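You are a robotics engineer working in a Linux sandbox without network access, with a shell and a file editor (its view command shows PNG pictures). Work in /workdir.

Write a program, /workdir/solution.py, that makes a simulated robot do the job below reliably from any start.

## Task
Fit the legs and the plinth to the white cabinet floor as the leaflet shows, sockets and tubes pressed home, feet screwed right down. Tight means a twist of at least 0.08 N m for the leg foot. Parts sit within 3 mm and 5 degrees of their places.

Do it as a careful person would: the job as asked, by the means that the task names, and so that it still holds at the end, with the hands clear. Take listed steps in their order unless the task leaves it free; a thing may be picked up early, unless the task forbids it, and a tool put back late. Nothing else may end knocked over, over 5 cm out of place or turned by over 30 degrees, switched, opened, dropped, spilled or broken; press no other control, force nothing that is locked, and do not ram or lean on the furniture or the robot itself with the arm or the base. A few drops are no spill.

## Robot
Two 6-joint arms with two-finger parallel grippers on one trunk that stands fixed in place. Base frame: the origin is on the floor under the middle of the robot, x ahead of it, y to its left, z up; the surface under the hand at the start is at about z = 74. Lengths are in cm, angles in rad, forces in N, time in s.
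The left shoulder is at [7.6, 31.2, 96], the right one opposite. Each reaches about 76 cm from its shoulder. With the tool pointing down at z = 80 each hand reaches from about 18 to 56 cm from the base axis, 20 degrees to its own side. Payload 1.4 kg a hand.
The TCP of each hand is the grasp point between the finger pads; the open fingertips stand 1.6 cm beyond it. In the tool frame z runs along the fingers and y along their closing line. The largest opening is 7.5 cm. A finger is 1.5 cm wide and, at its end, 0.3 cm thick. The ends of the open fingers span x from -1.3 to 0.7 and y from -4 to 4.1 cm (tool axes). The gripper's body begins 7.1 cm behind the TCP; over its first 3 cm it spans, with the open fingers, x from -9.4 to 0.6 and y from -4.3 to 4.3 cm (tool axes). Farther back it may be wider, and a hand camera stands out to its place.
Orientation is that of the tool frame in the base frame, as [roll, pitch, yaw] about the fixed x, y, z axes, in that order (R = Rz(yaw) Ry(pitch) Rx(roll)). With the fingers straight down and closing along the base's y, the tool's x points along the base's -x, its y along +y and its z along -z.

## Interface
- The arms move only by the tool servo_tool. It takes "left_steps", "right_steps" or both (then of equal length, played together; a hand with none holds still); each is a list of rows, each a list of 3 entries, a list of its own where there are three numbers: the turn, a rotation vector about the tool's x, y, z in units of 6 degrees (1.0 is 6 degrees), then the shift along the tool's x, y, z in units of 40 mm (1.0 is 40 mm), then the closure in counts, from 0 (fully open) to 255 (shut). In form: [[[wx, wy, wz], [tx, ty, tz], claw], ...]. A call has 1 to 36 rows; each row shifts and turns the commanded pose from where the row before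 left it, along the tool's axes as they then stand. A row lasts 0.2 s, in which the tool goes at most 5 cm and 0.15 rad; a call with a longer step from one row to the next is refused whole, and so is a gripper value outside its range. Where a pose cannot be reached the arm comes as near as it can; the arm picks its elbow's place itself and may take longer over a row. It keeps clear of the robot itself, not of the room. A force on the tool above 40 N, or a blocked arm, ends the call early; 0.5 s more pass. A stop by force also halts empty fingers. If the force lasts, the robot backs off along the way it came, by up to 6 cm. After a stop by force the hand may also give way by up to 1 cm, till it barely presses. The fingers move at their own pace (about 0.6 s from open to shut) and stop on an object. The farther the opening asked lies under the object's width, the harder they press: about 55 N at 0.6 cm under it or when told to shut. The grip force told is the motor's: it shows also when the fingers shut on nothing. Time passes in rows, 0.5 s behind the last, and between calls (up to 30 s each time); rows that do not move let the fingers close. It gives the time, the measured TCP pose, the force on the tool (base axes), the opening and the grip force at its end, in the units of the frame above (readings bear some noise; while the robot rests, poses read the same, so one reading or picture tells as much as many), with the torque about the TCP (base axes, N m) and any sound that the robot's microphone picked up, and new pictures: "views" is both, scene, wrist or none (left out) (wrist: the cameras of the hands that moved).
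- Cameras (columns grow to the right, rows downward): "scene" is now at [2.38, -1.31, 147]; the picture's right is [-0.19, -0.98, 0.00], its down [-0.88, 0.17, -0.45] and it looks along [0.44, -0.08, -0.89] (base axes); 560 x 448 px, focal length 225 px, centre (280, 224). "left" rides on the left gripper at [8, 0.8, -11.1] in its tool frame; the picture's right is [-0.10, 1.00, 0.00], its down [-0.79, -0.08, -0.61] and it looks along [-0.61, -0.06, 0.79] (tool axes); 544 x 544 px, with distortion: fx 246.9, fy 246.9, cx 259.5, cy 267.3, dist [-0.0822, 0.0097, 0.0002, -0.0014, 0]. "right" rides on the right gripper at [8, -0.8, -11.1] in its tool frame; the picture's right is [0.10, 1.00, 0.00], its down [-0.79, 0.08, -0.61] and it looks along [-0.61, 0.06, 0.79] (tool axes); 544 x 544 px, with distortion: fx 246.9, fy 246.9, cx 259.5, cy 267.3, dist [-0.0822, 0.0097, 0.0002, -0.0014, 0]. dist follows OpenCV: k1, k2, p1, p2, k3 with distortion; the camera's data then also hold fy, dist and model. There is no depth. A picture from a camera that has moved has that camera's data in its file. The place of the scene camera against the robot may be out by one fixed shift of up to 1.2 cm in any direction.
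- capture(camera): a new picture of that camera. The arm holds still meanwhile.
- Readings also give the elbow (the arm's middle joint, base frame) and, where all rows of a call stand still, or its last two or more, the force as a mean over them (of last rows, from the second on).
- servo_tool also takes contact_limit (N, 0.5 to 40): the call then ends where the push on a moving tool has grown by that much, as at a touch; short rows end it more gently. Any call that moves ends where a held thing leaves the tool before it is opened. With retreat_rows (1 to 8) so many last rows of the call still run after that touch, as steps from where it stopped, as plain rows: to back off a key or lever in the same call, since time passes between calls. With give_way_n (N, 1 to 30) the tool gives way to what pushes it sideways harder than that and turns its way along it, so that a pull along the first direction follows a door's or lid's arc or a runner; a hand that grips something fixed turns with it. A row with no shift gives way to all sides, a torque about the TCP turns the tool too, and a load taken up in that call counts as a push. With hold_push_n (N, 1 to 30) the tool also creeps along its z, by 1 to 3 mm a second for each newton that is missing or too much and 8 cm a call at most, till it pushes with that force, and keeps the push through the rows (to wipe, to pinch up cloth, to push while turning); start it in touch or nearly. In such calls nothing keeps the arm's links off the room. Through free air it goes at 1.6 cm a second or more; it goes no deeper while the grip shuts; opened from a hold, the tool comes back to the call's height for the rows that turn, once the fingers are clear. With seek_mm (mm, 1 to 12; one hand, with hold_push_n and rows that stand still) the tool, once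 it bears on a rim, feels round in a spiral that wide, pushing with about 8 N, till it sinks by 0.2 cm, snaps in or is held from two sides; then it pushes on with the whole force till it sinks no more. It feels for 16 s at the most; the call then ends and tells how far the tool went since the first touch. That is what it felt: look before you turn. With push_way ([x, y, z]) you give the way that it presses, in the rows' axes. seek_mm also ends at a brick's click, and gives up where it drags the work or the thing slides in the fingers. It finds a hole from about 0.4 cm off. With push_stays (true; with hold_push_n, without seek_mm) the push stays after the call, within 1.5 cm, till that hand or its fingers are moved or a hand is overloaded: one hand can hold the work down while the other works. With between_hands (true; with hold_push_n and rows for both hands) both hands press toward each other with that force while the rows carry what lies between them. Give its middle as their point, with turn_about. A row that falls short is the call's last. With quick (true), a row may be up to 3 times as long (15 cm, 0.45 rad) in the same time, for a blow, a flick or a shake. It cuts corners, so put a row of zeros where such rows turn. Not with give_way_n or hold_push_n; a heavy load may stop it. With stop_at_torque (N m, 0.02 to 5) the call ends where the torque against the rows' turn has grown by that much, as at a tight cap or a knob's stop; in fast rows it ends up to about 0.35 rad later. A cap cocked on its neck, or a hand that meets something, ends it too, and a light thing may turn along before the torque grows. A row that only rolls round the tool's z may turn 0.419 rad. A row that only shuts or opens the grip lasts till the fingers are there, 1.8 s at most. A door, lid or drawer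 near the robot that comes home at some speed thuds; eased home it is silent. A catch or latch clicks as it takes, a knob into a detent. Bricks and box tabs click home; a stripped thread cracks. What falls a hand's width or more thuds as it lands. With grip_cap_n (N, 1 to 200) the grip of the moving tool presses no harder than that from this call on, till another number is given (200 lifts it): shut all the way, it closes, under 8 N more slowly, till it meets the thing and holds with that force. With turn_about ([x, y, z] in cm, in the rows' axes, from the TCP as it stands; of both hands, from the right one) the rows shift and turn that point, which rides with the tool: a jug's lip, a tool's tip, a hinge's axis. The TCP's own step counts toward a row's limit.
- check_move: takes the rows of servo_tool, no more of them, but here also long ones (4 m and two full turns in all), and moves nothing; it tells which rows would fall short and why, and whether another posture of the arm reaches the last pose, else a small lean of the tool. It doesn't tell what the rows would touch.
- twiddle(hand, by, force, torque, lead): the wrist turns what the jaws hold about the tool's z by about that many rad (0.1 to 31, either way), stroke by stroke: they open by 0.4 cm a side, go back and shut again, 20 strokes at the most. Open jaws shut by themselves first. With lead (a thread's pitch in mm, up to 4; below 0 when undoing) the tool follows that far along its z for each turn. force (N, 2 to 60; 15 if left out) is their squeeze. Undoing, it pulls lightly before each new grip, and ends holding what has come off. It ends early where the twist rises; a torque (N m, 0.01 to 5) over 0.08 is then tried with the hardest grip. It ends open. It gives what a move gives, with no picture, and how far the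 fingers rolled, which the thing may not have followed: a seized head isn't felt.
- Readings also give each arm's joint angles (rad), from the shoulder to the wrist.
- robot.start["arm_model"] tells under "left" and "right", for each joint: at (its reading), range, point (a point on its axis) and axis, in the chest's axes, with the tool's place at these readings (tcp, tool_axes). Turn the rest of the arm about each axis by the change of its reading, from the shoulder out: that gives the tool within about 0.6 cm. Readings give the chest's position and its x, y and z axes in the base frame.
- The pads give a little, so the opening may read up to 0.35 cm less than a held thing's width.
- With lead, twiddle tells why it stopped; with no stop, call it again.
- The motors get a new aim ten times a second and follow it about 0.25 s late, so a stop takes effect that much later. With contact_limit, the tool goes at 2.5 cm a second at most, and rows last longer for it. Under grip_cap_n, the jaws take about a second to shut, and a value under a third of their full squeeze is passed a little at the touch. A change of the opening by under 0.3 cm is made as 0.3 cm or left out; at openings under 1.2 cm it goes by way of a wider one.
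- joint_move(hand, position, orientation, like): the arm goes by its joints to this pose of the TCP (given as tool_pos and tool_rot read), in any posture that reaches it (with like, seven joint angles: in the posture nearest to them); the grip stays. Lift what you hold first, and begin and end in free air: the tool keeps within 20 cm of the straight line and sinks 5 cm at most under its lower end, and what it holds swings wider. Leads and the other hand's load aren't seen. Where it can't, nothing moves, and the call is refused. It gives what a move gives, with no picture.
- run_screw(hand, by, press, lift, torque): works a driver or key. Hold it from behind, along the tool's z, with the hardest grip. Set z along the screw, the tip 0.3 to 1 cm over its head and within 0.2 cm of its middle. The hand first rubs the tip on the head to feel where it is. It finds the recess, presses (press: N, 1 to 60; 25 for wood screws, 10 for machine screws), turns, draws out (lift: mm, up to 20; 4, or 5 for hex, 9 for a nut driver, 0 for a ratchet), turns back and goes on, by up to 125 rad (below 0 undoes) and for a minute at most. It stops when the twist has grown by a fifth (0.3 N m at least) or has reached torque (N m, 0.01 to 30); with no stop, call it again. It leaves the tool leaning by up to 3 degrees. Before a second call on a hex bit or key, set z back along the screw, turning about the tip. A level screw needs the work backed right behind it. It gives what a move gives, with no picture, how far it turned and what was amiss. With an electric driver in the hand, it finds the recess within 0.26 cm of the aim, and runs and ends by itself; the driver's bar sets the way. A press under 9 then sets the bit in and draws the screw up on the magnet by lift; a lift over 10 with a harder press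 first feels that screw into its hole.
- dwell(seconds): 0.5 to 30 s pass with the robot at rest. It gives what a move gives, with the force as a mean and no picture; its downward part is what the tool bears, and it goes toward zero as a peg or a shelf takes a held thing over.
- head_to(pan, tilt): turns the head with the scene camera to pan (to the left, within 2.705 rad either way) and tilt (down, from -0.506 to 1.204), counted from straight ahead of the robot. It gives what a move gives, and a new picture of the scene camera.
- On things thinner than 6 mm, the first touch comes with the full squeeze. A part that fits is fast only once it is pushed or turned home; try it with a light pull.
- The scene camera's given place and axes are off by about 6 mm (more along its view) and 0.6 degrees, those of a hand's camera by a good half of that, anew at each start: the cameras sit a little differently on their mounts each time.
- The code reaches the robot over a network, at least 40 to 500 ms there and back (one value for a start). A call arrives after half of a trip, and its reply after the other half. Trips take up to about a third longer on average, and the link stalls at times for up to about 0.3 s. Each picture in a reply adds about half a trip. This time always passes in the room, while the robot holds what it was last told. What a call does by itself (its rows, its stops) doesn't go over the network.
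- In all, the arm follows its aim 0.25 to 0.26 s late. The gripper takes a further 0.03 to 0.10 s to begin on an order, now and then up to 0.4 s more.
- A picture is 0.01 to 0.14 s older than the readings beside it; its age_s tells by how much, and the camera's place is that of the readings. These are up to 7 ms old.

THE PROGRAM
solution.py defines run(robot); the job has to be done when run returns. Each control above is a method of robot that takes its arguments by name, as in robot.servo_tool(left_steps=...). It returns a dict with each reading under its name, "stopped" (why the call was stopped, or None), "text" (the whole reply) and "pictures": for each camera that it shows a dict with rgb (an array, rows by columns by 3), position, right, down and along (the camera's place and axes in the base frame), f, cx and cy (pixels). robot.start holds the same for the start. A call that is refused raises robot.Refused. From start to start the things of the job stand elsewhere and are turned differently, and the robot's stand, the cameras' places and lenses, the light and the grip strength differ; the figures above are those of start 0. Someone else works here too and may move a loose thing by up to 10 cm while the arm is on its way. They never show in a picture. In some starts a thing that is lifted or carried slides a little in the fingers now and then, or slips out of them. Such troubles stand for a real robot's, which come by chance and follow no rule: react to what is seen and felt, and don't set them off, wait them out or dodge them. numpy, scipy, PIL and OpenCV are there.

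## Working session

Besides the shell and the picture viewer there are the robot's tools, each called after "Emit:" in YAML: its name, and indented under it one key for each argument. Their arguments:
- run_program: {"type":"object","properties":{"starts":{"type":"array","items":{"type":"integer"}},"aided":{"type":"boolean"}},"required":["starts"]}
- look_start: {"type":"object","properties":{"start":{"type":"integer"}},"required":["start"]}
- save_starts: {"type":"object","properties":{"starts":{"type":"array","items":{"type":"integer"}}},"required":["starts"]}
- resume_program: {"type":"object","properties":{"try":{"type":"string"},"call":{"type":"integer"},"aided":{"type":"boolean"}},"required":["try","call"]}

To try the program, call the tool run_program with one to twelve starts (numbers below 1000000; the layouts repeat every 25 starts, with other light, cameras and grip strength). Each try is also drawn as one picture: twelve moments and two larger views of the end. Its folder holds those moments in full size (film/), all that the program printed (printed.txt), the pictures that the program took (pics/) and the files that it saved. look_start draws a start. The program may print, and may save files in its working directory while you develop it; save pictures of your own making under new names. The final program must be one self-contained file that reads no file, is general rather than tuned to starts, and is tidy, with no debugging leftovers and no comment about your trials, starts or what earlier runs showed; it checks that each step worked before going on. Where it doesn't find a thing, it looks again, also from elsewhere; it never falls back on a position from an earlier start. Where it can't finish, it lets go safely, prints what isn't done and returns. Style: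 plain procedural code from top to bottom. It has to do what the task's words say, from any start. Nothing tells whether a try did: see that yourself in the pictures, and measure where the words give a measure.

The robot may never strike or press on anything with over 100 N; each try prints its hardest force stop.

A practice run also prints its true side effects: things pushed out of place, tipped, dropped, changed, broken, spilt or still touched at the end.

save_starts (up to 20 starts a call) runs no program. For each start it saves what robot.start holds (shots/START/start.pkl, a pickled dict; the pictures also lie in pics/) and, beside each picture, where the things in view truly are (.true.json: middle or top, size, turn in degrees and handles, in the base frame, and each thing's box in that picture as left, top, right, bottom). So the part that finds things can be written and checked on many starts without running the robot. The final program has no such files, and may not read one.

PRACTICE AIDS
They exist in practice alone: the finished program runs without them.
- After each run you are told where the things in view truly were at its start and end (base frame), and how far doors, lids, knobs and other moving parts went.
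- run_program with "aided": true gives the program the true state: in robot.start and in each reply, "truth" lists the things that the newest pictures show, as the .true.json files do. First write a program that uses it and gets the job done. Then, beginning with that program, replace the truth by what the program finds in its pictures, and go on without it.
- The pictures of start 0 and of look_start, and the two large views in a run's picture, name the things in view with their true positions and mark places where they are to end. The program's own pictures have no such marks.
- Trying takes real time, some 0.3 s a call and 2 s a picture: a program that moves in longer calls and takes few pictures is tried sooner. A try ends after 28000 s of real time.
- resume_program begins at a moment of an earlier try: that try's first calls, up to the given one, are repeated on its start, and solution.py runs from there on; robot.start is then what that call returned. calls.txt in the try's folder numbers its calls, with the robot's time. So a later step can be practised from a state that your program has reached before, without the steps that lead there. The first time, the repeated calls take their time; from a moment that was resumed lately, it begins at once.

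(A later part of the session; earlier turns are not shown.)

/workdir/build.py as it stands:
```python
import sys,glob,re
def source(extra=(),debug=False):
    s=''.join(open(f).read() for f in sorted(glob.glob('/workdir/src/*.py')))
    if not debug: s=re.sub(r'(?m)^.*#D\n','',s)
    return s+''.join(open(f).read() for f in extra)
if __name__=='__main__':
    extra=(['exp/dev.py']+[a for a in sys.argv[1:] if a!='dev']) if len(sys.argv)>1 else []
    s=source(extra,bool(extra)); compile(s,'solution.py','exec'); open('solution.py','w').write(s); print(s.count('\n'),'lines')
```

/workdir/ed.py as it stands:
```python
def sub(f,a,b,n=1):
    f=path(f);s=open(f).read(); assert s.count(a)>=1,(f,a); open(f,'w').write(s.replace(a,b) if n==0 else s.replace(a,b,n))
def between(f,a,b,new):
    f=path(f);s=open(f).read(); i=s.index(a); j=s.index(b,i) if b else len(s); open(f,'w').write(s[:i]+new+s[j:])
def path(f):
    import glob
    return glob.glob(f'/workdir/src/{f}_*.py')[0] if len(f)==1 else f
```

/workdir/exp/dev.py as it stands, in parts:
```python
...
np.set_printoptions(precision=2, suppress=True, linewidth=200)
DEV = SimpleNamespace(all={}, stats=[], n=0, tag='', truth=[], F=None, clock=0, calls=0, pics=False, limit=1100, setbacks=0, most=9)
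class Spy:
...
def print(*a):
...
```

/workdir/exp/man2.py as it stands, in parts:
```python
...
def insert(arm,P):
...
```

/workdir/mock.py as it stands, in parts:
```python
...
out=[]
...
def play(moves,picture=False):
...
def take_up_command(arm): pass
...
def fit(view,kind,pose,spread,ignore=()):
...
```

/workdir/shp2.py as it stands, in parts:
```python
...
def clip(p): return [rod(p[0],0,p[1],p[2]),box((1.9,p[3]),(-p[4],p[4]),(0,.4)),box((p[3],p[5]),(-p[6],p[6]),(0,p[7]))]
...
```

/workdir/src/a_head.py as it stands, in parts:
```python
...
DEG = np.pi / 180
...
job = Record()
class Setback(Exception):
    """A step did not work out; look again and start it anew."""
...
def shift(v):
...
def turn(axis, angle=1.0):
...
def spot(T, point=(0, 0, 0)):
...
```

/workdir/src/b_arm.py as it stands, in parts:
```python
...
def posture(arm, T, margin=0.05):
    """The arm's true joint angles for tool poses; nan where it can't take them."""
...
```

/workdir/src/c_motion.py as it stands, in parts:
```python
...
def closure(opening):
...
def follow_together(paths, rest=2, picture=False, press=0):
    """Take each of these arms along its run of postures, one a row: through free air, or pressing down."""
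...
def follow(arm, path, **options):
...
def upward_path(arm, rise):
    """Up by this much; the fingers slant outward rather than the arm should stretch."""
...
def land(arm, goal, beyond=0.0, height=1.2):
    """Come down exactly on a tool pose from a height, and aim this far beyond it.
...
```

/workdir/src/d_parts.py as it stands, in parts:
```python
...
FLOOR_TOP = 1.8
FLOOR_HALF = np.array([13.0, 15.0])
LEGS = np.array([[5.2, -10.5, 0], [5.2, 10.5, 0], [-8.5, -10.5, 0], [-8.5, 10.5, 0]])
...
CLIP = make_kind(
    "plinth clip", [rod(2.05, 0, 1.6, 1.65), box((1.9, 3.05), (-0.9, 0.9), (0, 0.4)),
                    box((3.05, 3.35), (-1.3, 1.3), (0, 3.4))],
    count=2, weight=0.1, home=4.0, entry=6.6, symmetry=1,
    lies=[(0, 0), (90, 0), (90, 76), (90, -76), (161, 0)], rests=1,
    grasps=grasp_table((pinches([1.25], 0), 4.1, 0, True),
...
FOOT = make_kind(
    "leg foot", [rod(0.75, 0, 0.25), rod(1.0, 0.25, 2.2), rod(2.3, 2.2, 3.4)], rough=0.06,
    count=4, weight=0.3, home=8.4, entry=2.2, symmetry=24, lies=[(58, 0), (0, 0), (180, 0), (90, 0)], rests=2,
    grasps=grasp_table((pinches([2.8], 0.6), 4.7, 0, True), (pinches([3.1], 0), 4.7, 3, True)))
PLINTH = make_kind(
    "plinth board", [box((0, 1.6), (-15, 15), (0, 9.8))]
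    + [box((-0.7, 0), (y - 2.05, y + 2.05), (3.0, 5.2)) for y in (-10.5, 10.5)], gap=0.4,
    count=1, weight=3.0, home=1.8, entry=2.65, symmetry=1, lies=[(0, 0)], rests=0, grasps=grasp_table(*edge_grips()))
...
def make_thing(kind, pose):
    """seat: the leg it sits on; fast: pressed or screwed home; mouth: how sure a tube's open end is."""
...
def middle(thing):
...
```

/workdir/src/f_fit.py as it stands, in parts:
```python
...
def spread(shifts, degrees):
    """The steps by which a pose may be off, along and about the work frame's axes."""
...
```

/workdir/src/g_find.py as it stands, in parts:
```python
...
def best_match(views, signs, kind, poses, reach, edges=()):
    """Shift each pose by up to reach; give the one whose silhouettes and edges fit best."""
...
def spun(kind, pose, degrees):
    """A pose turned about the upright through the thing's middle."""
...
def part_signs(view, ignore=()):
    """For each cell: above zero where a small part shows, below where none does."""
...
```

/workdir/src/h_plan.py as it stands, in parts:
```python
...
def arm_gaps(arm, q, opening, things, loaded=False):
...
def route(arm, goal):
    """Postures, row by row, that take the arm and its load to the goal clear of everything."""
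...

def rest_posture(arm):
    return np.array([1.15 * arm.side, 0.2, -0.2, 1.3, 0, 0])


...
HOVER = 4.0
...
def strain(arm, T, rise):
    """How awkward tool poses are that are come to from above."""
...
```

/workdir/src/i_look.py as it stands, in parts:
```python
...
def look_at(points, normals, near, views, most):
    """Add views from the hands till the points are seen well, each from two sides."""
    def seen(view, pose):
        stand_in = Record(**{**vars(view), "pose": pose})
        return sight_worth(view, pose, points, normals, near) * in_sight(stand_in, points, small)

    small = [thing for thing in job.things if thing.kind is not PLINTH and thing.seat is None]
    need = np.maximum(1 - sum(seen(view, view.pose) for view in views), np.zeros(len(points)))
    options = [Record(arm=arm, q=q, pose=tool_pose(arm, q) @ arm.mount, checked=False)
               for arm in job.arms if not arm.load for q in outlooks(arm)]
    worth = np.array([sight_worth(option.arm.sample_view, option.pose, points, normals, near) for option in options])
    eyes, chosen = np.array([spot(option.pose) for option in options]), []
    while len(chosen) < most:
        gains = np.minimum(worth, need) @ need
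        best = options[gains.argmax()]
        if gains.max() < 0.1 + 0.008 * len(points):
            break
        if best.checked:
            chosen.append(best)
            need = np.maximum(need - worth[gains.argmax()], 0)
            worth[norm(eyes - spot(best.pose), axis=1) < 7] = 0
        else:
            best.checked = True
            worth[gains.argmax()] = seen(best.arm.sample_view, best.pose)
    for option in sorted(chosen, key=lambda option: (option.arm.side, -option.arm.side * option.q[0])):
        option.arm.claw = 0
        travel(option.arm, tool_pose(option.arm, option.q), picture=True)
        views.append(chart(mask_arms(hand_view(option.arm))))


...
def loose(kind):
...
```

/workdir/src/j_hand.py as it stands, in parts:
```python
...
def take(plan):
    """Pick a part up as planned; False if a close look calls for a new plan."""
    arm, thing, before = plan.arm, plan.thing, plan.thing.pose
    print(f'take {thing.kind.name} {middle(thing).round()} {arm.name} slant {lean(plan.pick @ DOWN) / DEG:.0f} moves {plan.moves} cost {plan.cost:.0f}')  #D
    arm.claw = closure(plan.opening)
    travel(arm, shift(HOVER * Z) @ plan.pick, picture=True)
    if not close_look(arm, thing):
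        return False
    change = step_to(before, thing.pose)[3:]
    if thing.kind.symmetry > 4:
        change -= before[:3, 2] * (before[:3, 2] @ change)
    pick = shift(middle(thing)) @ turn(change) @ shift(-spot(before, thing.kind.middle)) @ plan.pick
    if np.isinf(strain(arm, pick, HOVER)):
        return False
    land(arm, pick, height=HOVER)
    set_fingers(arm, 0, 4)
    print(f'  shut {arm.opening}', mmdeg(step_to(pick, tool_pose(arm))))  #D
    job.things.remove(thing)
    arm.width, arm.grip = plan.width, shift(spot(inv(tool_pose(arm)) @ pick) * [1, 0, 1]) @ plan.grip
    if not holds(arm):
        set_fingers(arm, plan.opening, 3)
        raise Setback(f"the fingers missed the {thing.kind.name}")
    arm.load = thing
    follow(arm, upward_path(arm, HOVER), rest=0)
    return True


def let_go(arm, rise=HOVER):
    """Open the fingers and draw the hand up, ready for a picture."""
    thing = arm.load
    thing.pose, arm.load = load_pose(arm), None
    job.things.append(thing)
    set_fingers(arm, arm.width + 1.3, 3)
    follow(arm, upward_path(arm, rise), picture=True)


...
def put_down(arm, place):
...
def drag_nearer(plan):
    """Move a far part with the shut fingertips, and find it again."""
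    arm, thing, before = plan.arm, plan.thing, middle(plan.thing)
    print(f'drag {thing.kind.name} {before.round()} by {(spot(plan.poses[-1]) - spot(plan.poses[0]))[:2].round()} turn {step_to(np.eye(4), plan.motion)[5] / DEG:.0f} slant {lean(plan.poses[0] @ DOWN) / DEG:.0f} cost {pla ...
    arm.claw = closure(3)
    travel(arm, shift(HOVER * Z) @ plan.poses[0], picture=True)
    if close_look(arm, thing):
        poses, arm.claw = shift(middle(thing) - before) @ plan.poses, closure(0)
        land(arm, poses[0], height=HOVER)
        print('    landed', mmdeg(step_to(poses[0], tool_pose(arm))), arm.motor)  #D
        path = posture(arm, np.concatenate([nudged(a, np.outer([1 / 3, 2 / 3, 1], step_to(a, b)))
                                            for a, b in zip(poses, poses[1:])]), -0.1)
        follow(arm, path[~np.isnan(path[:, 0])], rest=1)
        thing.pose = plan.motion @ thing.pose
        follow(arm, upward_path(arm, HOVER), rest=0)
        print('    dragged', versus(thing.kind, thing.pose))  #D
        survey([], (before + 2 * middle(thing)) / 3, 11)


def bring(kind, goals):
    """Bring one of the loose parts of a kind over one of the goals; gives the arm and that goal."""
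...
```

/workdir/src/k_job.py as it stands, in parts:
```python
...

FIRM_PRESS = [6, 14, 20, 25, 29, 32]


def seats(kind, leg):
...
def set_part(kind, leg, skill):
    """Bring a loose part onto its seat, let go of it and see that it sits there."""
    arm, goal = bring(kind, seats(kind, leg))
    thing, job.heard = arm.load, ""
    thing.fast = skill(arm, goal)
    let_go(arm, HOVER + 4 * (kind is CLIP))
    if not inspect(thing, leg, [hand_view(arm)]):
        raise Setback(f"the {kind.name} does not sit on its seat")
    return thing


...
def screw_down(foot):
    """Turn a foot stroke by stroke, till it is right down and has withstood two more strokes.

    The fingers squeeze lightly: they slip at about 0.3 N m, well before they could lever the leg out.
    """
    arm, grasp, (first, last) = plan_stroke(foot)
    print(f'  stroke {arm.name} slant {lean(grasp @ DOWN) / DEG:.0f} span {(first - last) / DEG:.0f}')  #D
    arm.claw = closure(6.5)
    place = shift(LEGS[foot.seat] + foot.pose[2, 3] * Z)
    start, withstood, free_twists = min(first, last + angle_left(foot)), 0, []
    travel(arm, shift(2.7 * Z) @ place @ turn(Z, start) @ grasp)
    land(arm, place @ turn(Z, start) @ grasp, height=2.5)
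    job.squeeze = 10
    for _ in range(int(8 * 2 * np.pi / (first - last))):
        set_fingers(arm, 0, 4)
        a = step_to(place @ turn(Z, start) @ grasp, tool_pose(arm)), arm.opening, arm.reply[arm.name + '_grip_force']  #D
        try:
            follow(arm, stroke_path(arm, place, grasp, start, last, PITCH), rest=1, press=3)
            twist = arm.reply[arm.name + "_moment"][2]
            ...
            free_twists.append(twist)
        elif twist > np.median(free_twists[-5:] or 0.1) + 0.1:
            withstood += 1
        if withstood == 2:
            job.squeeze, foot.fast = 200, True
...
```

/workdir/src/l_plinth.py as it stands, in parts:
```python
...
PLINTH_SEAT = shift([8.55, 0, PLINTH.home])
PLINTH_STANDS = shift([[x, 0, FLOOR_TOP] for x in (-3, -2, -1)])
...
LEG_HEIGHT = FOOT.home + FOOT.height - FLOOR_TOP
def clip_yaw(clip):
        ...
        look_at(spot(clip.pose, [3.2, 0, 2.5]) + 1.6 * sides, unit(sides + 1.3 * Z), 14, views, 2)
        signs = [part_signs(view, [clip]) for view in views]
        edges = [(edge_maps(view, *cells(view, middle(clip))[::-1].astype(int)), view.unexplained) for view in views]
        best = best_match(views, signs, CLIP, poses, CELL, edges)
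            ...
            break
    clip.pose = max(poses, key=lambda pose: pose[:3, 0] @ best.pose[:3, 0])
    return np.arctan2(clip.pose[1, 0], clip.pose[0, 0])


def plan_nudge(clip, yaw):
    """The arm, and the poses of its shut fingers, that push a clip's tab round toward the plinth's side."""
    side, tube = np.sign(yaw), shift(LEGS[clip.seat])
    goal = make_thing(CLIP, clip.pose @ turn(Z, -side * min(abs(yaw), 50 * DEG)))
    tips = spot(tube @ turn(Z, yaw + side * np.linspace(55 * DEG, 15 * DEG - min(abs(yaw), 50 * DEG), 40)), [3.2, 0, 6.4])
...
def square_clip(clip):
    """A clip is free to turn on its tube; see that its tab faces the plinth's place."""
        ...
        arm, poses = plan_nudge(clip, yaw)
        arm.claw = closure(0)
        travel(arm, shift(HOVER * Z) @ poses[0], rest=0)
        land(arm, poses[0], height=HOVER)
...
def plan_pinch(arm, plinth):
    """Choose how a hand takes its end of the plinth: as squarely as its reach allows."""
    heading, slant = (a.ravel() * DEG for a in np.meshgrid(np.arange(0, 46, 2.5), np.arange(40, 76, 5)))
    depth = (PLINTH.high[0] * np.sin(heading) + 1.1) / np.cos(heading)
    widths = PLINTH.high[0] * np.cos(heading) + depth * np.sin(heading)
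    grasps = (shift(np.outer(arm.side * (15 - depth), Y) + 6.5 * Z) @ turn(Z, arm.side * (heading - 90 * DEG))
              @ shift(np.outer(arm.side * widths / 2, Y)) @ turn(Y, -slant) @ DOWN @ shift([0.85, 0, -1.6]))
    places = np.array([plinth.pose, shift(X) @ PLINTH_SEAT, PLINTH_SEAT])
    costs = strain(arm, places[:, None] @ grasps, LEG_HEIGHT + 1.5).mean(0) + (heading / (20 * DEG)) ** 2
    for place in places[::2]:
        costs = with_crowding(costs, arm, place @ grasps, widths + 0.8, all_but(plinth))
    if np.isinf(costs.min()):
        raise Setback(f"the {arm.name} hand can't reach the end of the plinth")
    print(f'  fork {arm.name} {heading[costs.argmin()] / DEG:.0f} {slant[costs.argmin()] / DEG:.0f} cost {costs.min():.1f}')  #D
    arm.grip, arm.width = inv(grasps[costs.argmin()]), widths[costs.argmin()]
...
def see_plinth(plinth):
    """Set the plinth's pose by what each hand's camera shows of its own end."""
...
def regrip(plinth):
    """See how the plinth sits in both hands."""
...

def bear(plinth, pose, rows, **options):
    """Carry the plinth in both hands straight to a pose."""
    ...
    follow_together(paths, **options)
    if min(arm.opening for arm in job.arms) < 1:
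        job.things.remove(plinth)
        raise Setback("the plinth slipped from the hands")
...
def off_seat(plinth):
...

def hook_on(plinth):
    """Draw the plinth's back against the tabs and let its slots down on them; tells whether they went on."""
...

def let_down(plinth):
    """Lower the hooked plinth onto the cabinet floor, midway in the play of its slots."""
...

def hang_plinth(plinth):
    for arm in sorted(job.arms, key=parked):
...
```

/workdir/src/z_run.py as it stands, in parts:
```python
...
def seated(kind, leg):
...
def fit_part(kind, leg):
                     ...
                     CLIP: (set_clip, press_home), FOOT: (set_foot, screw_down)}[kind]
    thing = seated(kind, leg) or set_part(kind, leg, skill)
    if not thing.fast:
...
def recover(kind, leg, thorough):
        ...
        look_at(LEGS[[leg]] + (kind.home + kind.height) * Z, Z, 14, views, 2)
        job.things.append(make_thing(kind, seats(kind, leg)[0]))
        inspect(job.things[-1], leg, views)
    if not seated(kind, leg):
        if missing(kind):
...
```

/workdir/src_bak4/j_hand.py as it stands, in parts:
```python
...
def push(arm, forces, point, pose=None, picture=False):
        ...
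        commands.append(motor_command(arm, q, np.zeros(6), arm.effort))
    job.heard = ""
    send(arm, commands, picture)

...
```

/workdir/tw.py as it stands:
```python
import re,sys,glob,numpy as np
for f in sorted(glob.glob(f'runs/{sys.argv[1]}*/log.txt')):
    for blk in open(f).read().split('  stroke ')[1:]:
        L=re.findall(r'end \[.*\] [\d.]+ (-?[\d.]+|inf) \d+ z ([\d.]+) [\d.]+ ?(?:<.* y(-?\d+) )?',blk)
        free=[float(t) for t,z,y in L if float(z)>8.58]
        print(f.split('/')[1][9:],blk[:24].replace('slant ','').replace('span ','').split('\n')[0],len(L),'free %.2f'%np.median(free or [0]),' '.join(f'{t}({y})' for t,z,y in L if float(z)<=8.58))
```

```bash
cd /workdir && sed -n 114,165p src/g_find.py && sed -n 130,192p src/d_parts.py && python3 tw.py 028 | cut -c1-220 | head -40
```

```text
def spun(kind, pose, degrees):
    """A pose turned about the upright through the thing's middle."""
    centre = shift(spot(pose, kind.middle))
    return centre @ turn(Z, np.asarray(degrees) * DEG) @ inv(centre) @ pose


def find_large(views, kind, colour, yaws):
    """The pose of a large upright thing whose colour stands out, or None."""
    signs = [np.clip(colour(view), -1, 1) * view.weight * job.table_top for view in views]
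    count, _, stats, middles = cv2.connectedComponentsWithStats(np.uint8(widened(agreed(views, signs) > 0.3, -0.4)))
    if count < 2:
        return None
    column, row = middles[1 + stats[1:, 4].argmax()].astype(int)
    useful = np.argsort([-np.maximum(sign, 0).sum() for sign in signs])[:5]
    views, signs = [views[k] for k in useful], [signs[k] for k in useful]
    pose = shift((MAP[row, column] - kind.middle) * [1, 1, 0])
    for turns, reach in [(yaws, 12), (range(-12, 13, 4), 5), (range(-3, 4), 1)]:
        best = best_match(views, signs, kind, spun(kind, pose, turns), reach)
        pose = best.pose
    return pose if best.merit > 0.3 * best.area else None


def find_table(view):
    """The table ends at the first long straight edge before and beside the cabinet floor."""
    eye = spot(view.pose)
    looks = cv2.GaussianBlur(np.dstack([np.log(view.light), 2 * view.warm]), (0, 0), 2)
    xs, ys = MAP[:, 0, 0], MAP[0, :, 1]
    across, along = looks[:, abs(ys) < 56], looks[abs(xs - 14) < 34].swapaxes(0, 1)
    ends = []
    for axis, side, line, strip in [(0, -1, xs, across), (1, -1, ys, along), (1, 1, ys, along)]:
        line = side * (eye[axis] + (line - eye[axis]) * eye[2] / (eye[2] - FLOOR_TOP))
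        change = np.percentile(norm(np.gradient(strip, axis=0), axis=2), 30 - 15 * axis, axis=1)
        change *= line > FLOOR_HALF[axis] + 3
        ends.append(side * line[change >= 0.5 * change.max()].min())
    return make_kind("table", [box((ends[0], xs[-1]), ends[1:], (-3, 0))], gap=4)


def find_bench(views):
    """Find the table and what stays on it; the first view is the scene camera's."""
    table = find_table(views[0])
    job.bench = [make_thing(kind, np.eye(4)) for kind in (table, FLOOR, STOPS)] + [make_thing(TRUNK, job.base)]
    job.table_top = distance(table.shape, MAP * [1, 1, 0]) <= 0
    behind = np.float32(MAP[..., 0] > FLOOR_HALF[0] + 2)
    for kind, colour, yaws in [
            (BLOCK, lambda view: (view.red - 0.33 * view.warm - 0.045) / 0.02, range(0, 90, 15)),
            (LEAFLET, lambda view: np.minimum(0.13 - view.warm, view.light - 0.5) / 0.07 * behind, (-15, 0, 15))]:
        pose = find_large(views, kind, colour, yaws)
        if pose is not None:
            job.bench.append(make_thing(kind, pose))


def find_plinth(views):
                                  for k in (1, 2, 3))
    return Record(poses=poses, widths=widths, drawbacks=drawbacks, fitting=fitting)


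# home: height of a part's underside once it is fitted; entry: how far above that it first
# meets its seat; lies: lean and roll of the ways it can lie; rests: how many of these are
# safe to put it down in; symmetry: like turns about its axis.
SOCKET = make_kind(
    "leg socket", [rod(2.05, 1.25, 3.05, 1.75), box((-2.9, 2.9), (-2.9, 2.9), (0.85, 1.25), 0.7)]
    + [rod(0.3, 0, 0.85, x=x, y=y) for x, y in PEGS],
    count=4, weight=0.3, home=0.95, entry=0.85, symmetry=4, lies=[(0, 0), (62, 0), (117, 0), (180, 0)], rests=1,
    grasps=grasp_table((pinches([2.35], 0), 4.1, 0, True)))
TUBE = make_kind(
    "leg tube", [rod(1.6, 5.4, 8.4, 1.26), rod(1.6, 0.25, 5.4), rod(1.41, 0, 0.25)],
    count=4, weight=0.4, home=2.2, entry=1.8, symmetry=24, lies=[(0, 0), (90, 0), (180, 0)], rests=2,
    grasps=grasp_table((pinches([4.2, 5.6, 7.0], 0.25), 3.2, 0, True), (pinches([1.6], 0.25), 3.2, 0, False)))
CLIP = make_kind(
    "plinth clip", [rod(2.05, 0, 1.6, 1.65), box((1.9, 3.05), (-0.9, 0.9), (0, 0.4)),
                    box((3.05, 3.35), (-1.3, 1.3), (0, 3.4))],
    count=2, weight=0.1, home=4.0, entry=6.6, symmetry=1,
    lies=[(0, 0), (90, 0), (90, 76), (90, -76), (161, 0)], rests=1,
    grasps=grasp_table((pinches([1.25], 0), 4.1, 0, True),
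                       (shift(3.2 * X) @ turn(Z, 90 * DEG) @ pinches([2.7], 0, sides=2), 0.3, 3, False)))
FOOT = make_kind(
    "leg foot", [rod(0.75, 0, 0.25), rod(1.0, 0.25, 2.2), rod(2.3, 2.2, 3.4)], rough=0.06,
    count=4, weight=0.3, home=8.4, entry=2.2, symmetry=24, lies=[(58, 0), (0, 0), (180, 0), (90, 0)], rests=2,
    grasps=grasp_table((pinches([2.8], 0.6), 4.7, 0, True), (pinches([3.1], 0), 4.7, 3, True)))
PLINTH = make_kind(
    "plinth board", [box((0, 1.6), (-15, 15), (0, 9.8))]
    + [box((-0.7, 0), (y - 2.05, y + 2.05), (3.0, 5.2)) for y in (-10.5, 10.5)], gap=0.4,
    count=1, weight=3.0, home=1.8, entry=2.65, symmetry=1, lies=[(0, 0)], rests=0, grasps=grasp_table(*edge_grips()))
SMALL_PARTS = [SOCKET, TUBE, CLIP, FOOT]
END_FOR_END = shift(TUBE.height * Z) @ turn(X, np.pi)

FLOOR = make_kind("cabinet floor", [box((-13, 13), (-15, 15), (0, FLOOR_TOP))], gap=2)
FLOOR_FACE = make_kind("floor's upper face", [box((-13, 13), (-15, 15), (FLOOR_TOP, FLOOR_TOP))], gap=0.8)
STOPS = make_kind("floor's stops", [box((9 * x, 15 * x), (11 * y, 17 * y), (0, 1.2))
                                    for x in (-1, 1) for y in (-1, 1)], gap=2)
BLOCK = make_kind("block", [[x, y, 1.5, 3, 3, 1.5, 0, 1.2] for x in (-4, 4) for y in (-4, 4)]
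                  + [box((-7, 7), (-1, 1), (0, 3)), box((-1, 1), (-7, 7), (0, 3))], gap=0.5, symmetry=4)
RACK = make_kind("rack", [box((x - 0.75, x + 0.75), (y - 0.75, y + 0.75), (0, 2.5))
                          for x in (-1.15, 2.75) for y in (-6, 6)])
LEAFLET = make_kind("leaflet", [box((0.68 * z, 19), (-21.5, 21.5), (max(z - 1.5, 0), z + 1.5))
                                for z in range(0, 28, 3)], gap=4, symmetry=1)
TRUNK = make_kind("robot's trunk", [box((-20, 17), (-43, 43), (86, 90.5))], gap=4)


def make_thing(kind, pose):
    """seat: the leg it sits on; fast: pressed or screwed home; mouth: how sure a tube's open end is."""
    return Record(kind=kind, pose=pose, seat=None, fast=False, mouth=0.0, presses=0)


def resting(kind, lie=(0, 0), step=15):
    """The poses of a part that lies this way on a top, with its middle over the origin."""
    T = turn(Y, lie[0] * DEG) @ turn(Z, lie[1] * DEG) @ shift(-kind.middle)
    yaws = np.arange(0, 360 if lie[0] % 180 else 360 / kind.symmetry, step)
    return turn(Z, yaws * DEG) @ shift(-Z * apply(T, kind.edges[:, :3])[:, 2].min()) @ T


def middle(thing):
    return spot(thing.pose, thing.kind.middle)


0 right 25 150 13 free 0.09 0.08(-54) 0.18(-144) 0.13(-144) 0.16(-144) 0.19(-144)
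0 right 40 100 16 free 0.11 0.11(-145) 0.08(115) 0.44(75) 0.43(75)
0 right 0 190 9 free 0.07 0.08(-107) 0.41(139) 0.41(139)
0 right 5 190 9 free 0.08 0.08(145) 0.33(37) 0.37(37)
1 right 10 190 9 free 0.13 0.14(139) 0.31(29) 0.28(29)
1 left 10 190 15 free 0.10 0.09(-177) 0.17(73) 0.2(73) 0.15(73) 0.17(73) 0.13(73) 0.14(73) 0.18(73) 0.18(73)
1 left 25 170 2 free 0.00 0.38(73) 0.36(73)
1 right 0 190 10 free 0.11 0.11(16) 0.28(-95) 0.19(-95) 0.24(-95)
1 left 0 190 9 free 0.08 0.04(-55) 0.2(-165) 0.28(-165)
12 right 5 190 9 free 0.11 0.12(-91) 0.32(157) 0.38(157)
12 right 5 190 9 free 0.12 0.09(-64) 0.26(-174) 0.35(-174)
12 right 0 190 9 free 0.09 0.06(-147) 0.2(102) 0.27(102)
12 right 0 190 9 free 0.10 0.11(7) 0.47(-105) 0.5(-105)
16 right 40 110 15 free 0.11 0.08(-134) 0.14(117) 0.33(100) 0.29(100)
16 right 45 70 41 free 0.12 0.16(96) 0.14(26) 0.12(-44) 0.11(-88) 0.18(-88) 0.17(-88) 0.21(-88) 0.18(-88) 0.12(-88) 0.18(-88) 0.19(-88) 0.18(-88) 0.2(-88) 0.22(-88) 0.21(-88) 0.22(-88) 0.15(-88) 0.2(-88) 0.2(-88) 0.19(-8
16 left 50 50 5 free 0.00 0.2(-88) 0.17(-88) 0.17(-88) 0.22(-88) 0.22(-88)
16 right 5 190 9 free 0.08 0.12(-157) 0.32(91) 0.37(91)
16 right 25 140 12 free 0.06 0.11(106) 0.06(-34) 0.47(-75) 0.44(-75)
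18 right 35 130 21 free 0.11 0.13(26) 0.23(-103) 0.15(-117) 0.17(-117) 0.18(-117) 0.18(-117) 0.15(-117) 0.17(-117) 0.14(-117) 0.14(-117) 0.15(-117) 0.2(-117)
18 left 35 120 13 free 0.10 0.07(176) 0.39(58) 0.23(58)
18 right 0 190 15 free 0.12 0.07(15) 0.16(-97) 0.26(-97) 0.22(-97) 0.17(-97) 0.15(-97) 0.06(-97) 0.15(-97) 0.25(-97)
18 left 0 190 9 free 0.12 0.09(114) 0.41(3) 0.32(3)
20 right 30 140 12 free 0.07 0.12(157) 0.06(17) 0.26(-23) 0.27(-23)
20 left 40 100 16 free 0.11 0.08(92) 0.06(-8) 0.38(-50) 0.46(-50)
20 right 0 190 9 free 0.10 0.39(99) 0.41(99)
20 left 5 190 13 free 0.08 0.08(-31) 0.23(-146) 0.11(-146) 0.16(-146) 0.14(-146) 0.11(-146) 0.2(-146)
3 right 5 190 9 free 0.09 0.07(26) 0.32(-85) 0.35(-85)
3 right 30 120 13 free 0.10 0.07(76) 0.6(-40) 0.48(-40)
3 right 0 190 9 free 0.08 0.1(-86) 0.39(163) 0.32(163)
3 left 5 190 9 free 0.11 0.09(-55) 0.39(-165) 0.29(-165)
9 right 0 190 9 free 0.10 0.1(-127) 0.39(120) 0.43(120)
9 right 10 190 9 free 0.10 0.06(129) 0.31(19) 0.45(19)
9 right 0 190 9 free 0.08 0.02(30) 0.37(-81) 0.33(-81)
9 right 0 190 9 free 0.07 0.09(21) 0.37(-90) 0.49(-90)
```

```bash
cd /workdir && grep -n "PITCH" src/d_parts.py | head -2; for r in runs/028*; do grep -E " shut .* end |stroke" $r/log.txt | awk '{ if ($3=="stroke") {printf "\n"} else { for(i=1;i<=NF;i++) if ($i=="z") printf "%s/%s/%s ", $(i-1), $(i-2), $(i+1) } }' | awk '{n=NF; s=""; for(i=(n>7?n-6:1);i<=n;i++) s=s" "$i; print s}'; done | grep -v '^$' | head -40
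```

```text
109:PITCH = 0.3
 150/0.03/8.75 150/0.08/8.63 150/0.08/8.50 150/0.18/8.40 50/0.13/8.39 50/0.16/8.39 50/0.19/8.39
 100/0.13/8.80 100/0.13/8.71 100/0.1/8.63 100/0.11/8.55 100/0.08/8.47 100/0.44/8.44 50/0.43/8.43
 190/0.05/9.19 190/0.1/9.04 190/0.07/8.86 190/0.06/8.70 190/0.08/8.56 190/0.41/8.50 51/0.41/8.43
 190/0.11/9.17 190/0.07/8.99 190/0.09/8.83 190/0.09/8.69 190/0.08/8.51 190/0.33/8.46 50/0.37/8.44
 190/0.13/9.13 190/0.11/8.98 190/0.14/8.80 190/0.13/8.68 190/0.14/8.51 190/0.31/8.42 50/0.28/8.42
 50/0.2/8.46 83/0.15/8.47 50/0.17/8.46 84/0.13/8.47 50/0.14/8.46 84/0.18/8.46 50/0.18/8.47
 136/0.38/8.46 50/0.36/8.50
 190/0.11/9.01 190/0.14/8.85 190/0.11/8.69 190/0.11/8.54 190/0.28/8.46 50/0.19/8.38 76/0.24/8.48
 190/0.06/9.20 190/0.07/9.02 190/0.08/8.88 190/0.1/8.70 190/0.04/8.55 190/0.2/8.51 50/0.28/8.46
 190/0.1/9.20 190/0.13/9.04 190/0.11/8.86 190/0.09/8.69 190/0.12/8.54 190/0.32/8.49 50/0.38/8.42
 190/0.12/9.18 190/0.1/9.01 190/0.13/8.86 190/0.14/8.70 190/0.09/8.55 190/0.26/8.51 50/0.35/8.43
 190/0.14/9.21 190/0.11/9.03 190/0.07/8.90 190/0.09/8.73 190/0.06/8.57 190/0.2/8.50 59/0.27/8.43
 190/0.1/9.15 190/0.06/9.01 190/0.11/8.85 190/0.13/8.68 190/0.11/8.53 190/0.47/8.46 50/0.5/8.43
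 110/0.11/8.82 110/0.15/8.73 110/0.11/8.64 110/0.08/8.54 110/0.14/8.44 105/0.33/8.41 50/0.29/8.40
 50/0.2/8.44 50/0.2/8.43 50/0.19/8.44 50/0.14/8.43 50/0.17/8.43 50/0.19/8.43 50/0.18/8.43
 50/0.2/8.46 50/0.17/8.47 50/0.17/8.50 50/0.22/8.52 50/0.22/8.52
 190/0.07/9.19 190/0.07/9.03 190/0.05/8.87 190/0.09/8.70 190/0.12/8.55 190/0.32/8.47 50/0.37/8.43
 140/0.05/8.93 140/0.02/8.82 140/0.08/8.70 140/0.11/8.56 140/0.06/8.47 107/0.47/8.44 50/0.44/8.43
 59/0.18/8.45 50/0.15/8.43 56/0.17/8.44 50/0.14/8.43 50/0.14/8.44 50/0.15/8.44 50/0.2/8.44
 120/0.09/8.92 120/0.09/8.82 120/0.08/8.73 120/0.06/8.63 120/0.07/8.52 120/0.39/8.44 80/0.23/8.45
 56/0.26/8.47 86/0.22/8.47 50/0.17/8.45 87/0.15/8.47 50/0.06/8.45 81/0.15/8.46 50/0.25/8.46
 190/0.11/9.16 190/0.13/9.02 190/0.09/8.86 190/0.14/8.69 190/0.09/8.53 190/0.41/8.53 50/0.32/8.44
 140/0.09/8.91 140/0.05/8.79 140/0.07/8.67 140/0.12/8.56 140/0.06/8.45 105/0.26/8.42 50/0.27/8.43
 100/0.12/8.81 100/0.16/8.73 100/0.12/8.65 100/0.08/8.55 100/0.06/8.48 100/0.38/8.49 50/0.46/8.44
 190/0.12/9.30 190/0.1/9.16 190/0.1/9.04 190/0.11/8.76 190/0.15/8.60 190/0.39/8.45 96/0.41/8.45
 190/0.08/8.56 190/0.23/8.50 57/0.11/8.47 116/0.16/8.48 50/0.14/8.44 99/0.11/8.45 50/0.2/8.48
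 190/0.09/9.15 190/0.09/8.99 190/0.07/8.83 190/0.12/8.67 190/0.07/8.52 182/0.32/8.46 50/0.35/8.42
 120/0.12/8.93 120/0.14/8.82 120/0.09/8.72 120/0.08/8.62 120/0.07/8.51 120/0.6/8.42 67/0.48/8.42
 190/0.08/9.21 190/0.06/9.06 190/0.06/8.89 190/0.09/8.73 190/0.1/8.56 190/0.39/8.46 57/0.32/8.44
 190/0.1/9.20 190/0.05/9.04 190/0.12/8.89 190/0.16/8.72 190/0.09/8.57 190/0.39/8.48 62/0.29/8.46
 190/0.08/9.16 190/0.11/8.99 190/0.1/8.85 190/0.09/8.71 190/0.1/8.53 190/0.39/8.46 50/0.43/8.46
 190/0.09/9.14 190/0.1/8.98 190/0.04/8.84 190/0.08/8.67 190/0.06/8.51 186/0.31/8.44 50/0.45/8.42
 190/0.03/9.19 190/0.14/9.03 190/0.12/8.87 190/0.05/8.72 190/0.02/8.55 190/0.37/8.43 50/0.33/8.43
 190/0.07/9.15 190/0.07/9.00 190/0.07/8.85 190/0.07/8.68 190/0.09/8.53 190/0.37/8.49 50/0.49/8.43
```

```bash
cd /workdir && cp -r src src_bak9 && cat > /tmp/p.py <<'EOF'
import sys; sys.path.insert(0,'/workdir')
from ed import *
# 1. fingers change their opening only when clear
sub('h','''def rest_posture(arm):''','''def ready_fingers(arm, opening):
    """Set the opening for the way to come, first rising till the fingers can take it untouched."""
    rises = np.arange(10)
    ends = np.array([upward_path(arm, rise)[-1] for rise in rises])
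    gaps = np.min([arm_gaps(arm, ends, width, job.things + job.bench) for width in np.linspace(arm.opening, opening, 6)], (0, 1))
    rise = rises[np.argmax(gaps >= min(gaps.max(), 0.8))]
    if rise and abs(opening - arm.opening) > 0.3:
        print(f'    clear by {rise}', gaps[:rise + 1])  #D
        follow(arm, upward_path(arm, rise), rest=0)
    arm.claw = closure(opening)


def rest_posture(arm):''')
sub('i',"        option.arm.claw = 0\n","        ready_fingers(option.arm, 7.5)\n")
sub('j',"    arm.claw = closure(plan.opening)\n","    ready_fingers(arm, plan.opening)\n")
sub('j',"    arm.claw = closure(3)\n","    ready_fingers(arm, 3)\n")
sub('k',"    arm.claw = closure(6.5)\n","    ready_fingers(arm, 6.5)\n")
sub('l',"        arm.claw = closure(0)\n        travel","        ready_fingers(arm, 0)\n        travel")
# 7. a heard snap is remembered
sub('k','''    thing, job.heard = arm.load, ""
''','''    thing = arm.load
''')
sub('z','''    thing = seated(kind, leg) or set_part''','''    job.heard = ""
    thing = seated(kind, leg) or set_part''')
sub('z','''        job.things.append(make_thing(kind, seats(kind, leg)[0]))
        inspect''','''        job.things.append(make_thing(kind, seats(kind, leg)[0]))
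        job.things[-1].fast = kind is not FOOT and "snap" in job.heard
        inspect''')
# 6. feet
sub('k','''    The fingers squeeze lightly: they slip at about 0.3 N m, well before they could lever the leg out.
''','''    The fingers squeeze only as hard as that takes: they slip well before they could lever the leg out.
''')
sub('k','''has withstood two more strokes.''','''has twice withstood a firm twist.''')
sub('k',"    job.squeeze = 10\n","    job.squeeze = 9\n")
sub('k','''or 0.1) + 0.1:
            withstood += 1
''','''or 0.1) + FIRM_TWIST:
            withstood += 1
        elif pose[2, 3] < FOOT.home + 0.11:
            job.squeeze = min(job.squeeze + 3, 24)
''')
sub('k',"FIRM_PRESS = [6, 14, 20, 25, 29, 32]\n","FIRM_PRESS = [6, 14, 20, 25, 29, 32]\nFIRM_TWIST = 0.15                                              # N m, beyond the wrist's own friction\n")
# 5. large things on the cabinet floor
sub('g','''        best = best_match(views, signs, kind, spun(kind, pose, turns), reach)
''','''        pose[2, 3] = FLOOR_TOP * np.all(abs(spot(pose, kind.middle)[:2]) < FLOOR_HALF)
        best = best_match(views, signs, kind, spun(kind, pose, turns), reach)
''')
# 4. clip yaw
sub('l','''        signs = [part_signs(view, [clip]) for view in views]
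''','''        signs = [np.maximum(sign, 0.3 * sign) for sign in (part_signs(view, [clip]) for view in views)]
''')
sub('l','''    clip.pose = max(poses, key=lambda pose: pose[:3, 0] @ best.pose[:3, 0])
    return np.arctan2(clip.pose[1, 0], clip.pose[0, 0])
''','''    pose = max(poses, key=lambda pose: pose[:3, 0] @ best.pose[:3, 0])
    fits = [fit(view, CLIP, pose, spread([0.05] * 3, [0, 0, 6]), [clip]) for view in views] + [(pose, 0.1)]
    tab = sum(share ** 4 * pose[:3, 0] for pose, share in fits)
    yaw = np.arctan2(tab[1], tab[0])
    clip.pose = seats(CLIP, clip.seat)[0] @ turn(Z, yaw)
    print(f'  fine yaw {yaw / DEG:.0f}')  #D
    return yaw
''')
# 2. deeper pinch
sub('l','''    """Choose how a hand takes its end of the plinth: as squarely as its reach allows."""
    heading, slant = (a.ravel() * DEG for a in np.meshgrid(np.arange(0, 46, 2.5), np.arange(40, 76, 5)))
    depth = (PLINTH.high[0] * np.sin(heading) + 1.1) / np.cos(heading)
''','''    """Choose how a hand takes its end of the plinth: as squarely and as deep as its reach allows."""
    heading, slant, bite = (a.ravel() for a in np.meshgrid(np.arange(0, 46, 2.5) * DEG, np.arange(40, 76, 5) * DEG, [1.1, 1.5, 1.9]))
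    depth = (PLINTH.high[0] * np.sin(heading) + bite) / np.cos(heading)
''')
sub('l','''    places = np.array([plinth.pose, shift(X) @ PLINTH_SEAT, PLINTH_SEAT])
    costs = strain(arm, places[:, None] @ grasps, LEG_HEIGHT + 1.5).mean(0) + (heading / (20 * DEG)) ** 2
    for place in places[::2]:
''','''    places = np.array([plinth.pose, PLINTH_SEAT, shift(X) @ PLINTH_SEAT, PLINTH_STANDS[-1]])
    costs = strain(arm, places[:, None] @ grasps, LEG_HEIGHT + 1.5).mean(0) + (heading / (20 * DEG)) ** 2 + 3 / bite ** 2
    for place in places[:2]:
''')
sub('l','''{slant[costs.argmin()] / DEG:.0f} cost''','''{slant[costs.argmin()] / DEG:.0f} {bite[costs.argmin()]} cost''')
# 3, 5. hanging
between('l','def hook_on(plinth):','def let_down','''def hooked(plinth):
    return np.all(abs(off_seat(plinth)) < [0.4, 1.0, PLINTH.entry - 0.5])


def lift_over(plinth, goal, **options):
    """Carry the plinth up and over the legs, till it is above a goal."""
    for pose in (plinth.pose, goal):
        bear(plinth, shift((FLOOR_TOP + LEG_HEIGHT + 1.5 - pose[2, 3]) * Z) @ pose, 16, **options)


def hook_on(plinth):
    """Draw the plinth's back against the tabs and let its slots down on them."""
    lift_over(plinth, shift(1.2 * X) @ PLINTH_SEAT, picture=True)
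    for aside, pull in [(0, 0.4), (0, 0.7), (0.25, 0.55), (-0.25, 0.55), (0, 1.0)]:
        entry = shift([0, aside, PLINTH.entry]) @ PLINTH_SEAT @ turn(Y, -2 * DEG)
        bear(plinth, shift([1.2, 0, 2.4]) @ entry, 12, picture=True)
        bear(plinth, shift([0.7, 0, 1.2]) @ entry, 4)
        bear(plinth, shift([-pull, 0, 1.0]) @ entry, 5, rest=1)
        bear(plinth, shift([-pull, 0, -1.3]) @ entry, 8, rest=1, picture=True)
        if hooked(plinth):
            return
        bear(plinth, shift(1.2 * Z) @ entry, 6, rest=1)
    raise Setback("the plinth's slots do not go onto the tabs")


''')
between('l','def hang_plinth(plinth):',None,'''def pinch(plinth):
    """Take the plinth by both ends."""
    for arm in sorted(job.arms, key=parked):
        plan_pinch(arm, plinth)
        ready_fingers(arm, arm.width + 1.5)
        take_up_command(arm)
        follow(arm, route(arm, posture(arm, shift(1.3 * HOVER * Z) @ plinth.pose @ inv(arm.grip), 0)))
    see_plinth(plinth)
    for arm in job.arms:
        land(arm, plinth.pose @ inv(arm.grip), height=HOVER)
    job.squeeze = 20
    for arm in job.arms:
        arm.claw = closure(0)
    play({arm: [arm.command] * 5 for arm in job.arms}, picture=True)
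    regrip(plinth)
    for arm in job.arms:
        arm.thrust = PLINTH.weight / 2 * Z - 4 * arm.side * Y


def release_both():
    for arm in job.arms:
        arm.thrust = 0
    play({arm: [arm.motor] * 2 for arm in job.arms})
    for arm in job.arms:
        arm.claw = closure(arm.opening + 0.8)
    play({arm: [arm.command] * 3 for arm in job.arms})
    job.squeeze = 200
    follow_together({arm: upward_path(arm, 1.3 * HOVER) for arm in job.arms}, picture=True)


def hang_plinth(plinth):
    """Hang the plinth on the clips; if that fails, stand it between the legs again."""
    pinch(plinth)
    try:
        if not hooked(plinth):
            hook_on(plinth)
        let_down(plinth)
    except Setback:
        if both_hold():
            lift_over(plinth, PLINTH_STANDS[-1])
            bear(plinth, shift(-0.3 * Z) @ PLINTH_STANDS[-1], 16)
        raise
    finally:
        release_both()
    see_plinth(plinth)
    if np.any(abs(off_seat(plinth)) > [0.35, 0.25, 0.3]):
        raise Setback("the plinth does not hang in its place")
    plinth.seat, plinth.fast = 0, True


def fit_plinth():
    if not any(abs(middle(plinth)[:2]).max() < 12 for plinth in loose(PLINTH)):
        put_down(*bring(PLINTH, PLINTH_STANDS))
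    plinth = loose(PLINTH)[0]
    if middle(plinth)[0] < LEGS[0, 0]:
        for leg in range(CLIP.count):
            square_clip(seated(CLIP, leg))
    hang_plinth(plinth)


''')
sub('l','''def bear(plinth, pose, rows, **options):''','''def both_hold():
    return min(arm.opening for arm in job.arms) > 1


def bear(plinth, pose, rows, **options):''')
sub('l',"    if min(arm.opening for arm in job.arms) < 1:\n","    if not both_hold():\n")
EOF
python3 /tmp/p.py && sed -i 's/limit=1100/limit=1500/' exp/dev.py && grep -n "LEGS =\|FLOOR_HALF =" src/*.py; cat mk.sh; time ./mk.sh 0 16 9 2>&1 | tail -30
```

```text
src/d_parts.py:104:FLOOR_HALF = np.array([13.0, 15.0])
src/d_parts.py:105:LEGS = np.array([[5.2, -10.5, 0], [5.2, 10.5, 0], [-8.5, -10.5, 0], [-8.5, 10.5, 0]])
#!/bin/bash
# mock runs on two processors, condensed
L=("$@"); [ ${#L[@]} = 0 ] && L=(`seq 0 24`); n=$(( (${#L[@]}+1)/2 ))
(python3 mock.py ${L[@]:0:$n} > v/m1.txt 2>&1 & python3 mock.py ${L[@]:$n} > v/m2.txt 2>&1; wait); cat v/m1.txt v/m2.txt > v/mock.txt
sed -E "s/ \((rig|lef)[^)]*\)//g; s/ [STCFB][rl][0-9]+\/([0-9]|[12][0-9])(>[0-9]+)?\b//g; s/'//g; s/, follow, send//" v/mock.txt | uniq -c | sed -E 's/^ +1 //' | cut -c1-250 | head -${N:-80}
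AttributeError: NoneType object has no attribute red
 22s/1560
16 [ 54.5 -14. ]  (leg tub [18 35. 2.] by [-7 4.] tur -71 40 89) () (pli cli [ 23. -25 2.] by [-7 -2. tur 0 60 8) () 
      3    Setback with plinth board 1: the plinths slots do not go onto the tabs 
Traceback (most recent call last):
  File "/workdir/mock.py", line 66, in <module>
    try: work()
         ~~~~^^
  File "<string>", line 2420, in work
  File "<string>", line 2409, in persist
  File "<string>", line 2385, in recover
  File "<string>", line 1073, in find_plinth
  File "<string>", line 1027, in find_large
  File "<string>", line 1073, in <lambda>
AttributeError: NoneType object has no attribute red
 22s/1524
9 [ 39.5 -14. ]  
      3    Setback with plinth board 1: the plinths slots do not go onto the tabs 
Traceback (most recent call last):
  File "/workdir/mock.py", line 66, in <module>
    try: work()
         ~~~~^^
  File "<string>", line 2420, in work
  File "<string>", line 2409, in persist
  File "<string>", line 2385, in recover
  File "<string>", line 1073, in find_plinth
  File "<string>", line 1027, in find_large
  File "<string>", line 1073, in <lambda>
AttributeError: NoneType object has no attribute red
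 27s/1528
real	0m45.194s
user	1m12.742s
sys	0m2.183s
```

```bash
cd /workdir && cat mock.py | cut -c1-230
```

```text
import build,pickle,json,time,sys,glob,builtins,traceback
exec(build.source(['exp/dev.py'],True))
V='-v' in sys.argv
out=[]
def print(*a):
    s=' '.join(map(str,a))
    if V: builtins.print(s)
    elif s.startswith('take'): w=s.split(); out.append(w[2][0].upper()+w[-7][0]+w[-5]+'/'+w[-1])
    elif 'hover slant' in s: out[-1]+='>'+s.split()[2]
    elif 'stroke' in s or 'fork' in s or 'drag' in s: out.append('('+' '.join(w[:3] for w in s.split()[1:] if w not in('slant','span','cost'))+')')
    elif 'Setback' in s or 'HIT' in s or 'DETOUR' in s or s.startswith('Not'): out.append('\n   '+s)
DAMPING=DAMPING*0
def motor_command(arm,q,way,effort): return q-arm.errors[:6]
def true_angles(arm,errors): return arm.motor+errors[:6]
def play(moves,picture=False):
    for arm,c in moves.items():
        c=np.array(c); assert np.isfinite(c).all()
        c=np.clip(c,LOWEST,HIGHEST); DEV.clock+=(.2*len(command_rows(arm.command,c))+.75)/len(moves)
        arm.opening=arm.width-.08 if arm.load else 7.5*(1-arm.claw/255)
        if job.squeeze==20: arm.opening=max(arm.opening,arm.width)
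        if arm.claw<255 or arm.load:
            th=job.things+job.bench; g=arm_gaps(arm,c+arm.errors[:6],arm.opening,th,bool(arm.load)).min(1)
            g0=arm_gaps(arm,c+arm.errors[:6],arm.opening,th).min(1)
            by=[f.name for f in traceback.extract_stack()[-6:-1]]
            if g0.min()<-.15 and not {'bear','press','drag_nearer'}&set(by) or g.min()<-.15 and 'travel' in by: print('HIT',th[g.argmin()].kind.name,g.min().round(1),by)
        arm.command=arm.motor=c[-1]; arm.q=true_angles(arm,arm.errors)
        if 'press' in [f.name for f in traceback.extract_stack()] and (not arm.load or '-t' not in sys.argv): job.heard+='snap'
def take_up_command(arm): pass
def holds(arm): return True
def hand_view(arm): return None
def close_look(arm,thing): return True
def look_in_hand(arm): pass
def judge_mouth(*a): return False
def survey(*a): pass
def scene_view(): pass
def look_at(*a): pass
def fit(view,kind,pose,spread,ignore=()):
    pose=pose.copy()
    if kind is FOOT:
        pose[2,3]=9.6 if ignore[0].seat is None else max(pose[2,3]-.15,FOOT.home)
        for a in job.arms: a.reply[a.name+'_moment']=[0,0,.3*(pose[2,3]==FOOT.home)]
    else: pose[2,3]=kind.home
    return pose,.8
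def plinth_note(*a): pass
def square_clip(c): pass
def see_plinth(p): p.pose=shift(Z*max(1.8-p.pose[2,3],0))@p.pose
def setup(s):
    th={}
    for f in glob.glob(f'shots/{s%25}/pics/*.true.json'):
        for t in json.load(open(f))['things']: th[(t['name'],tuple(t['centre']))]=t
    pl=[t for t in th.values() if t['name']=='plinth board'][0];F=np.array([pl['centre'][0]+.5,pl['centre'][1]+41.6,74])
    vars(job).update(robot=SimpleNamespace(start=pickle.load(open(f'shots/{s%25}/start.pkl','rb')),Refused=KeyError),heard='',squeeze=200,dice=np.random.default_rng(0),base=shift(-F));job.arms=[make_arm('left',1),make_arm('right',
    rng=np.random.default_rng(s)
    for a in job.arms:
        a.shoulder=shift(-F)@a.root; a.errors[:12]+=rng.normal(size=12)*ERROR_SPREAD[:12]*np.r_[np.ones(6),.3,.3,.3,.5,.5,.5]
        a.q=rest_posture(a);a.motor=a.command=a.q-a.errors[:6]
    job.things=[true_thing(t,F) for t in th.values() if t['name'] in KINDS];job.bench=true_bench(F);DEV.clock=0
    for t in loose(FOOT):
        if lean(t.pose)>.1:
            d=middle(t)-[-8,-28.5,0];k=abs(d[:2]).argmax();a=np.arctan2(*(np.eye(2)[k]*np.sign(d[k]))[::-1])+(s>=25)*rng.normal()*.5
            t.pose=shift(middle(t)*[1,1,0])@turn(Z,a)@resting(FOOT,(58,0))[0]
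    return F
if __name__=='__main__':
    for s in [int(a) for a in sys.argv[1:] if a[0]!='-'] or range(25):
        F=setup(s);out.clear();t0=time.time();n=[len(loose(k)) for k in SMALL_PARTS]
        try: work()
        except Exception: out.append('\n'+traceback.format_exc()[-700:])
        builtins.print(s,F[:2],n if n!=[4,4,2,4] else '',' '.join(out),'%.0fs/%.0f'%(time.time()-t0,DEV.clock),flush=True)
```

```bash
cd /workdir && cat > /tmp/p.py <<'EOF'
import sys; sys.path.insert(0,'/workdir')
from ed import *
sub('l','''    return np.all(abs(off_seat(plinth)) < [0.4, 1.0, PLINTH.entry - 0.5])
''','''    return np.all((off_seat(plinth) > -1.2) & (off_seat(plinth) < [0.4, 1.2, PLINTH.entry - 0.5]))
''')
EOF
python3 /tmp/p.py; time ./mk.sh 0 16 9 7 19 10 2>&1 | tail -30; grep -o "(rig [0-9]* [0-9]* [12]\.[0-9] [0-9.]*)\|(lef [0-9]* [0-9]* [12]\.[0-9] [0-9.]*)" v/mock.txt | paste - - 
```

```text
0 [ 49.5 -14. ]  Tl45/30 22s/1291
16 [ 54.5 -14. ]  (leg tub [18 35. 2.] by [-7 4.] tur -71 40 89) () (pli cli [ 23. -25 2.] by [-7 -2. tur 0 60 8) () 23s/1255
9 [ 39.5 -14. ]  26s/1256
7 [ 54.5 -14. ]  (leg tub [26 34. 2.] by [-3 6.] tur 0 65 27) () (leg tub [24 40. 2.] by [-3 6.] tur 0 60 30) () (leg tub [20 24. 2.] by [-3 -3. tur 0 55 31) () (leg tub [22 45. 2.] by [-3 6.] tur 0 55 32) () (leg tub [20 51. 2.] by [-6 -4. tur 61 40
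19 [ 54.5 -14. ]  (leg tub [26 42. 2.] by [-5 -5. tur 0 65 24) () (leg tub [22 38. 2.] by [-5 -5. tur 0 55 28) () (pli cli [ 25. -24 2.] by [-1 7.] tur 0 55 38) () (pli cli [ 24. -18 2.] by [-4 5.] tur 0 55 34) () (pli cli [ 20. -14 2.] by [ -2. -10 
10 [39.5  1. ]  24s/1349
(rig 20 60 1.5 4.3)	(lef 10 60 1.9 3.0)
(rig 32 60 1.1 8.1)	(lef 15 70 1.9 4.5)
(rig 5 40 1.9 2.2)	(lef 0 40 1.9 1.7)
(rig 30 60 1.1 7.7)	(lef 18 70 1.5 4.7)
(rig 28 60 1.5 6.9)	(lef 15 70 1.9 4.3)
(rig 0 40 1.9 1.7)	(lef 0 40 1.9 1.7)
real	1m28.752s
user	2m36.738s
sys	0m4.097s
```

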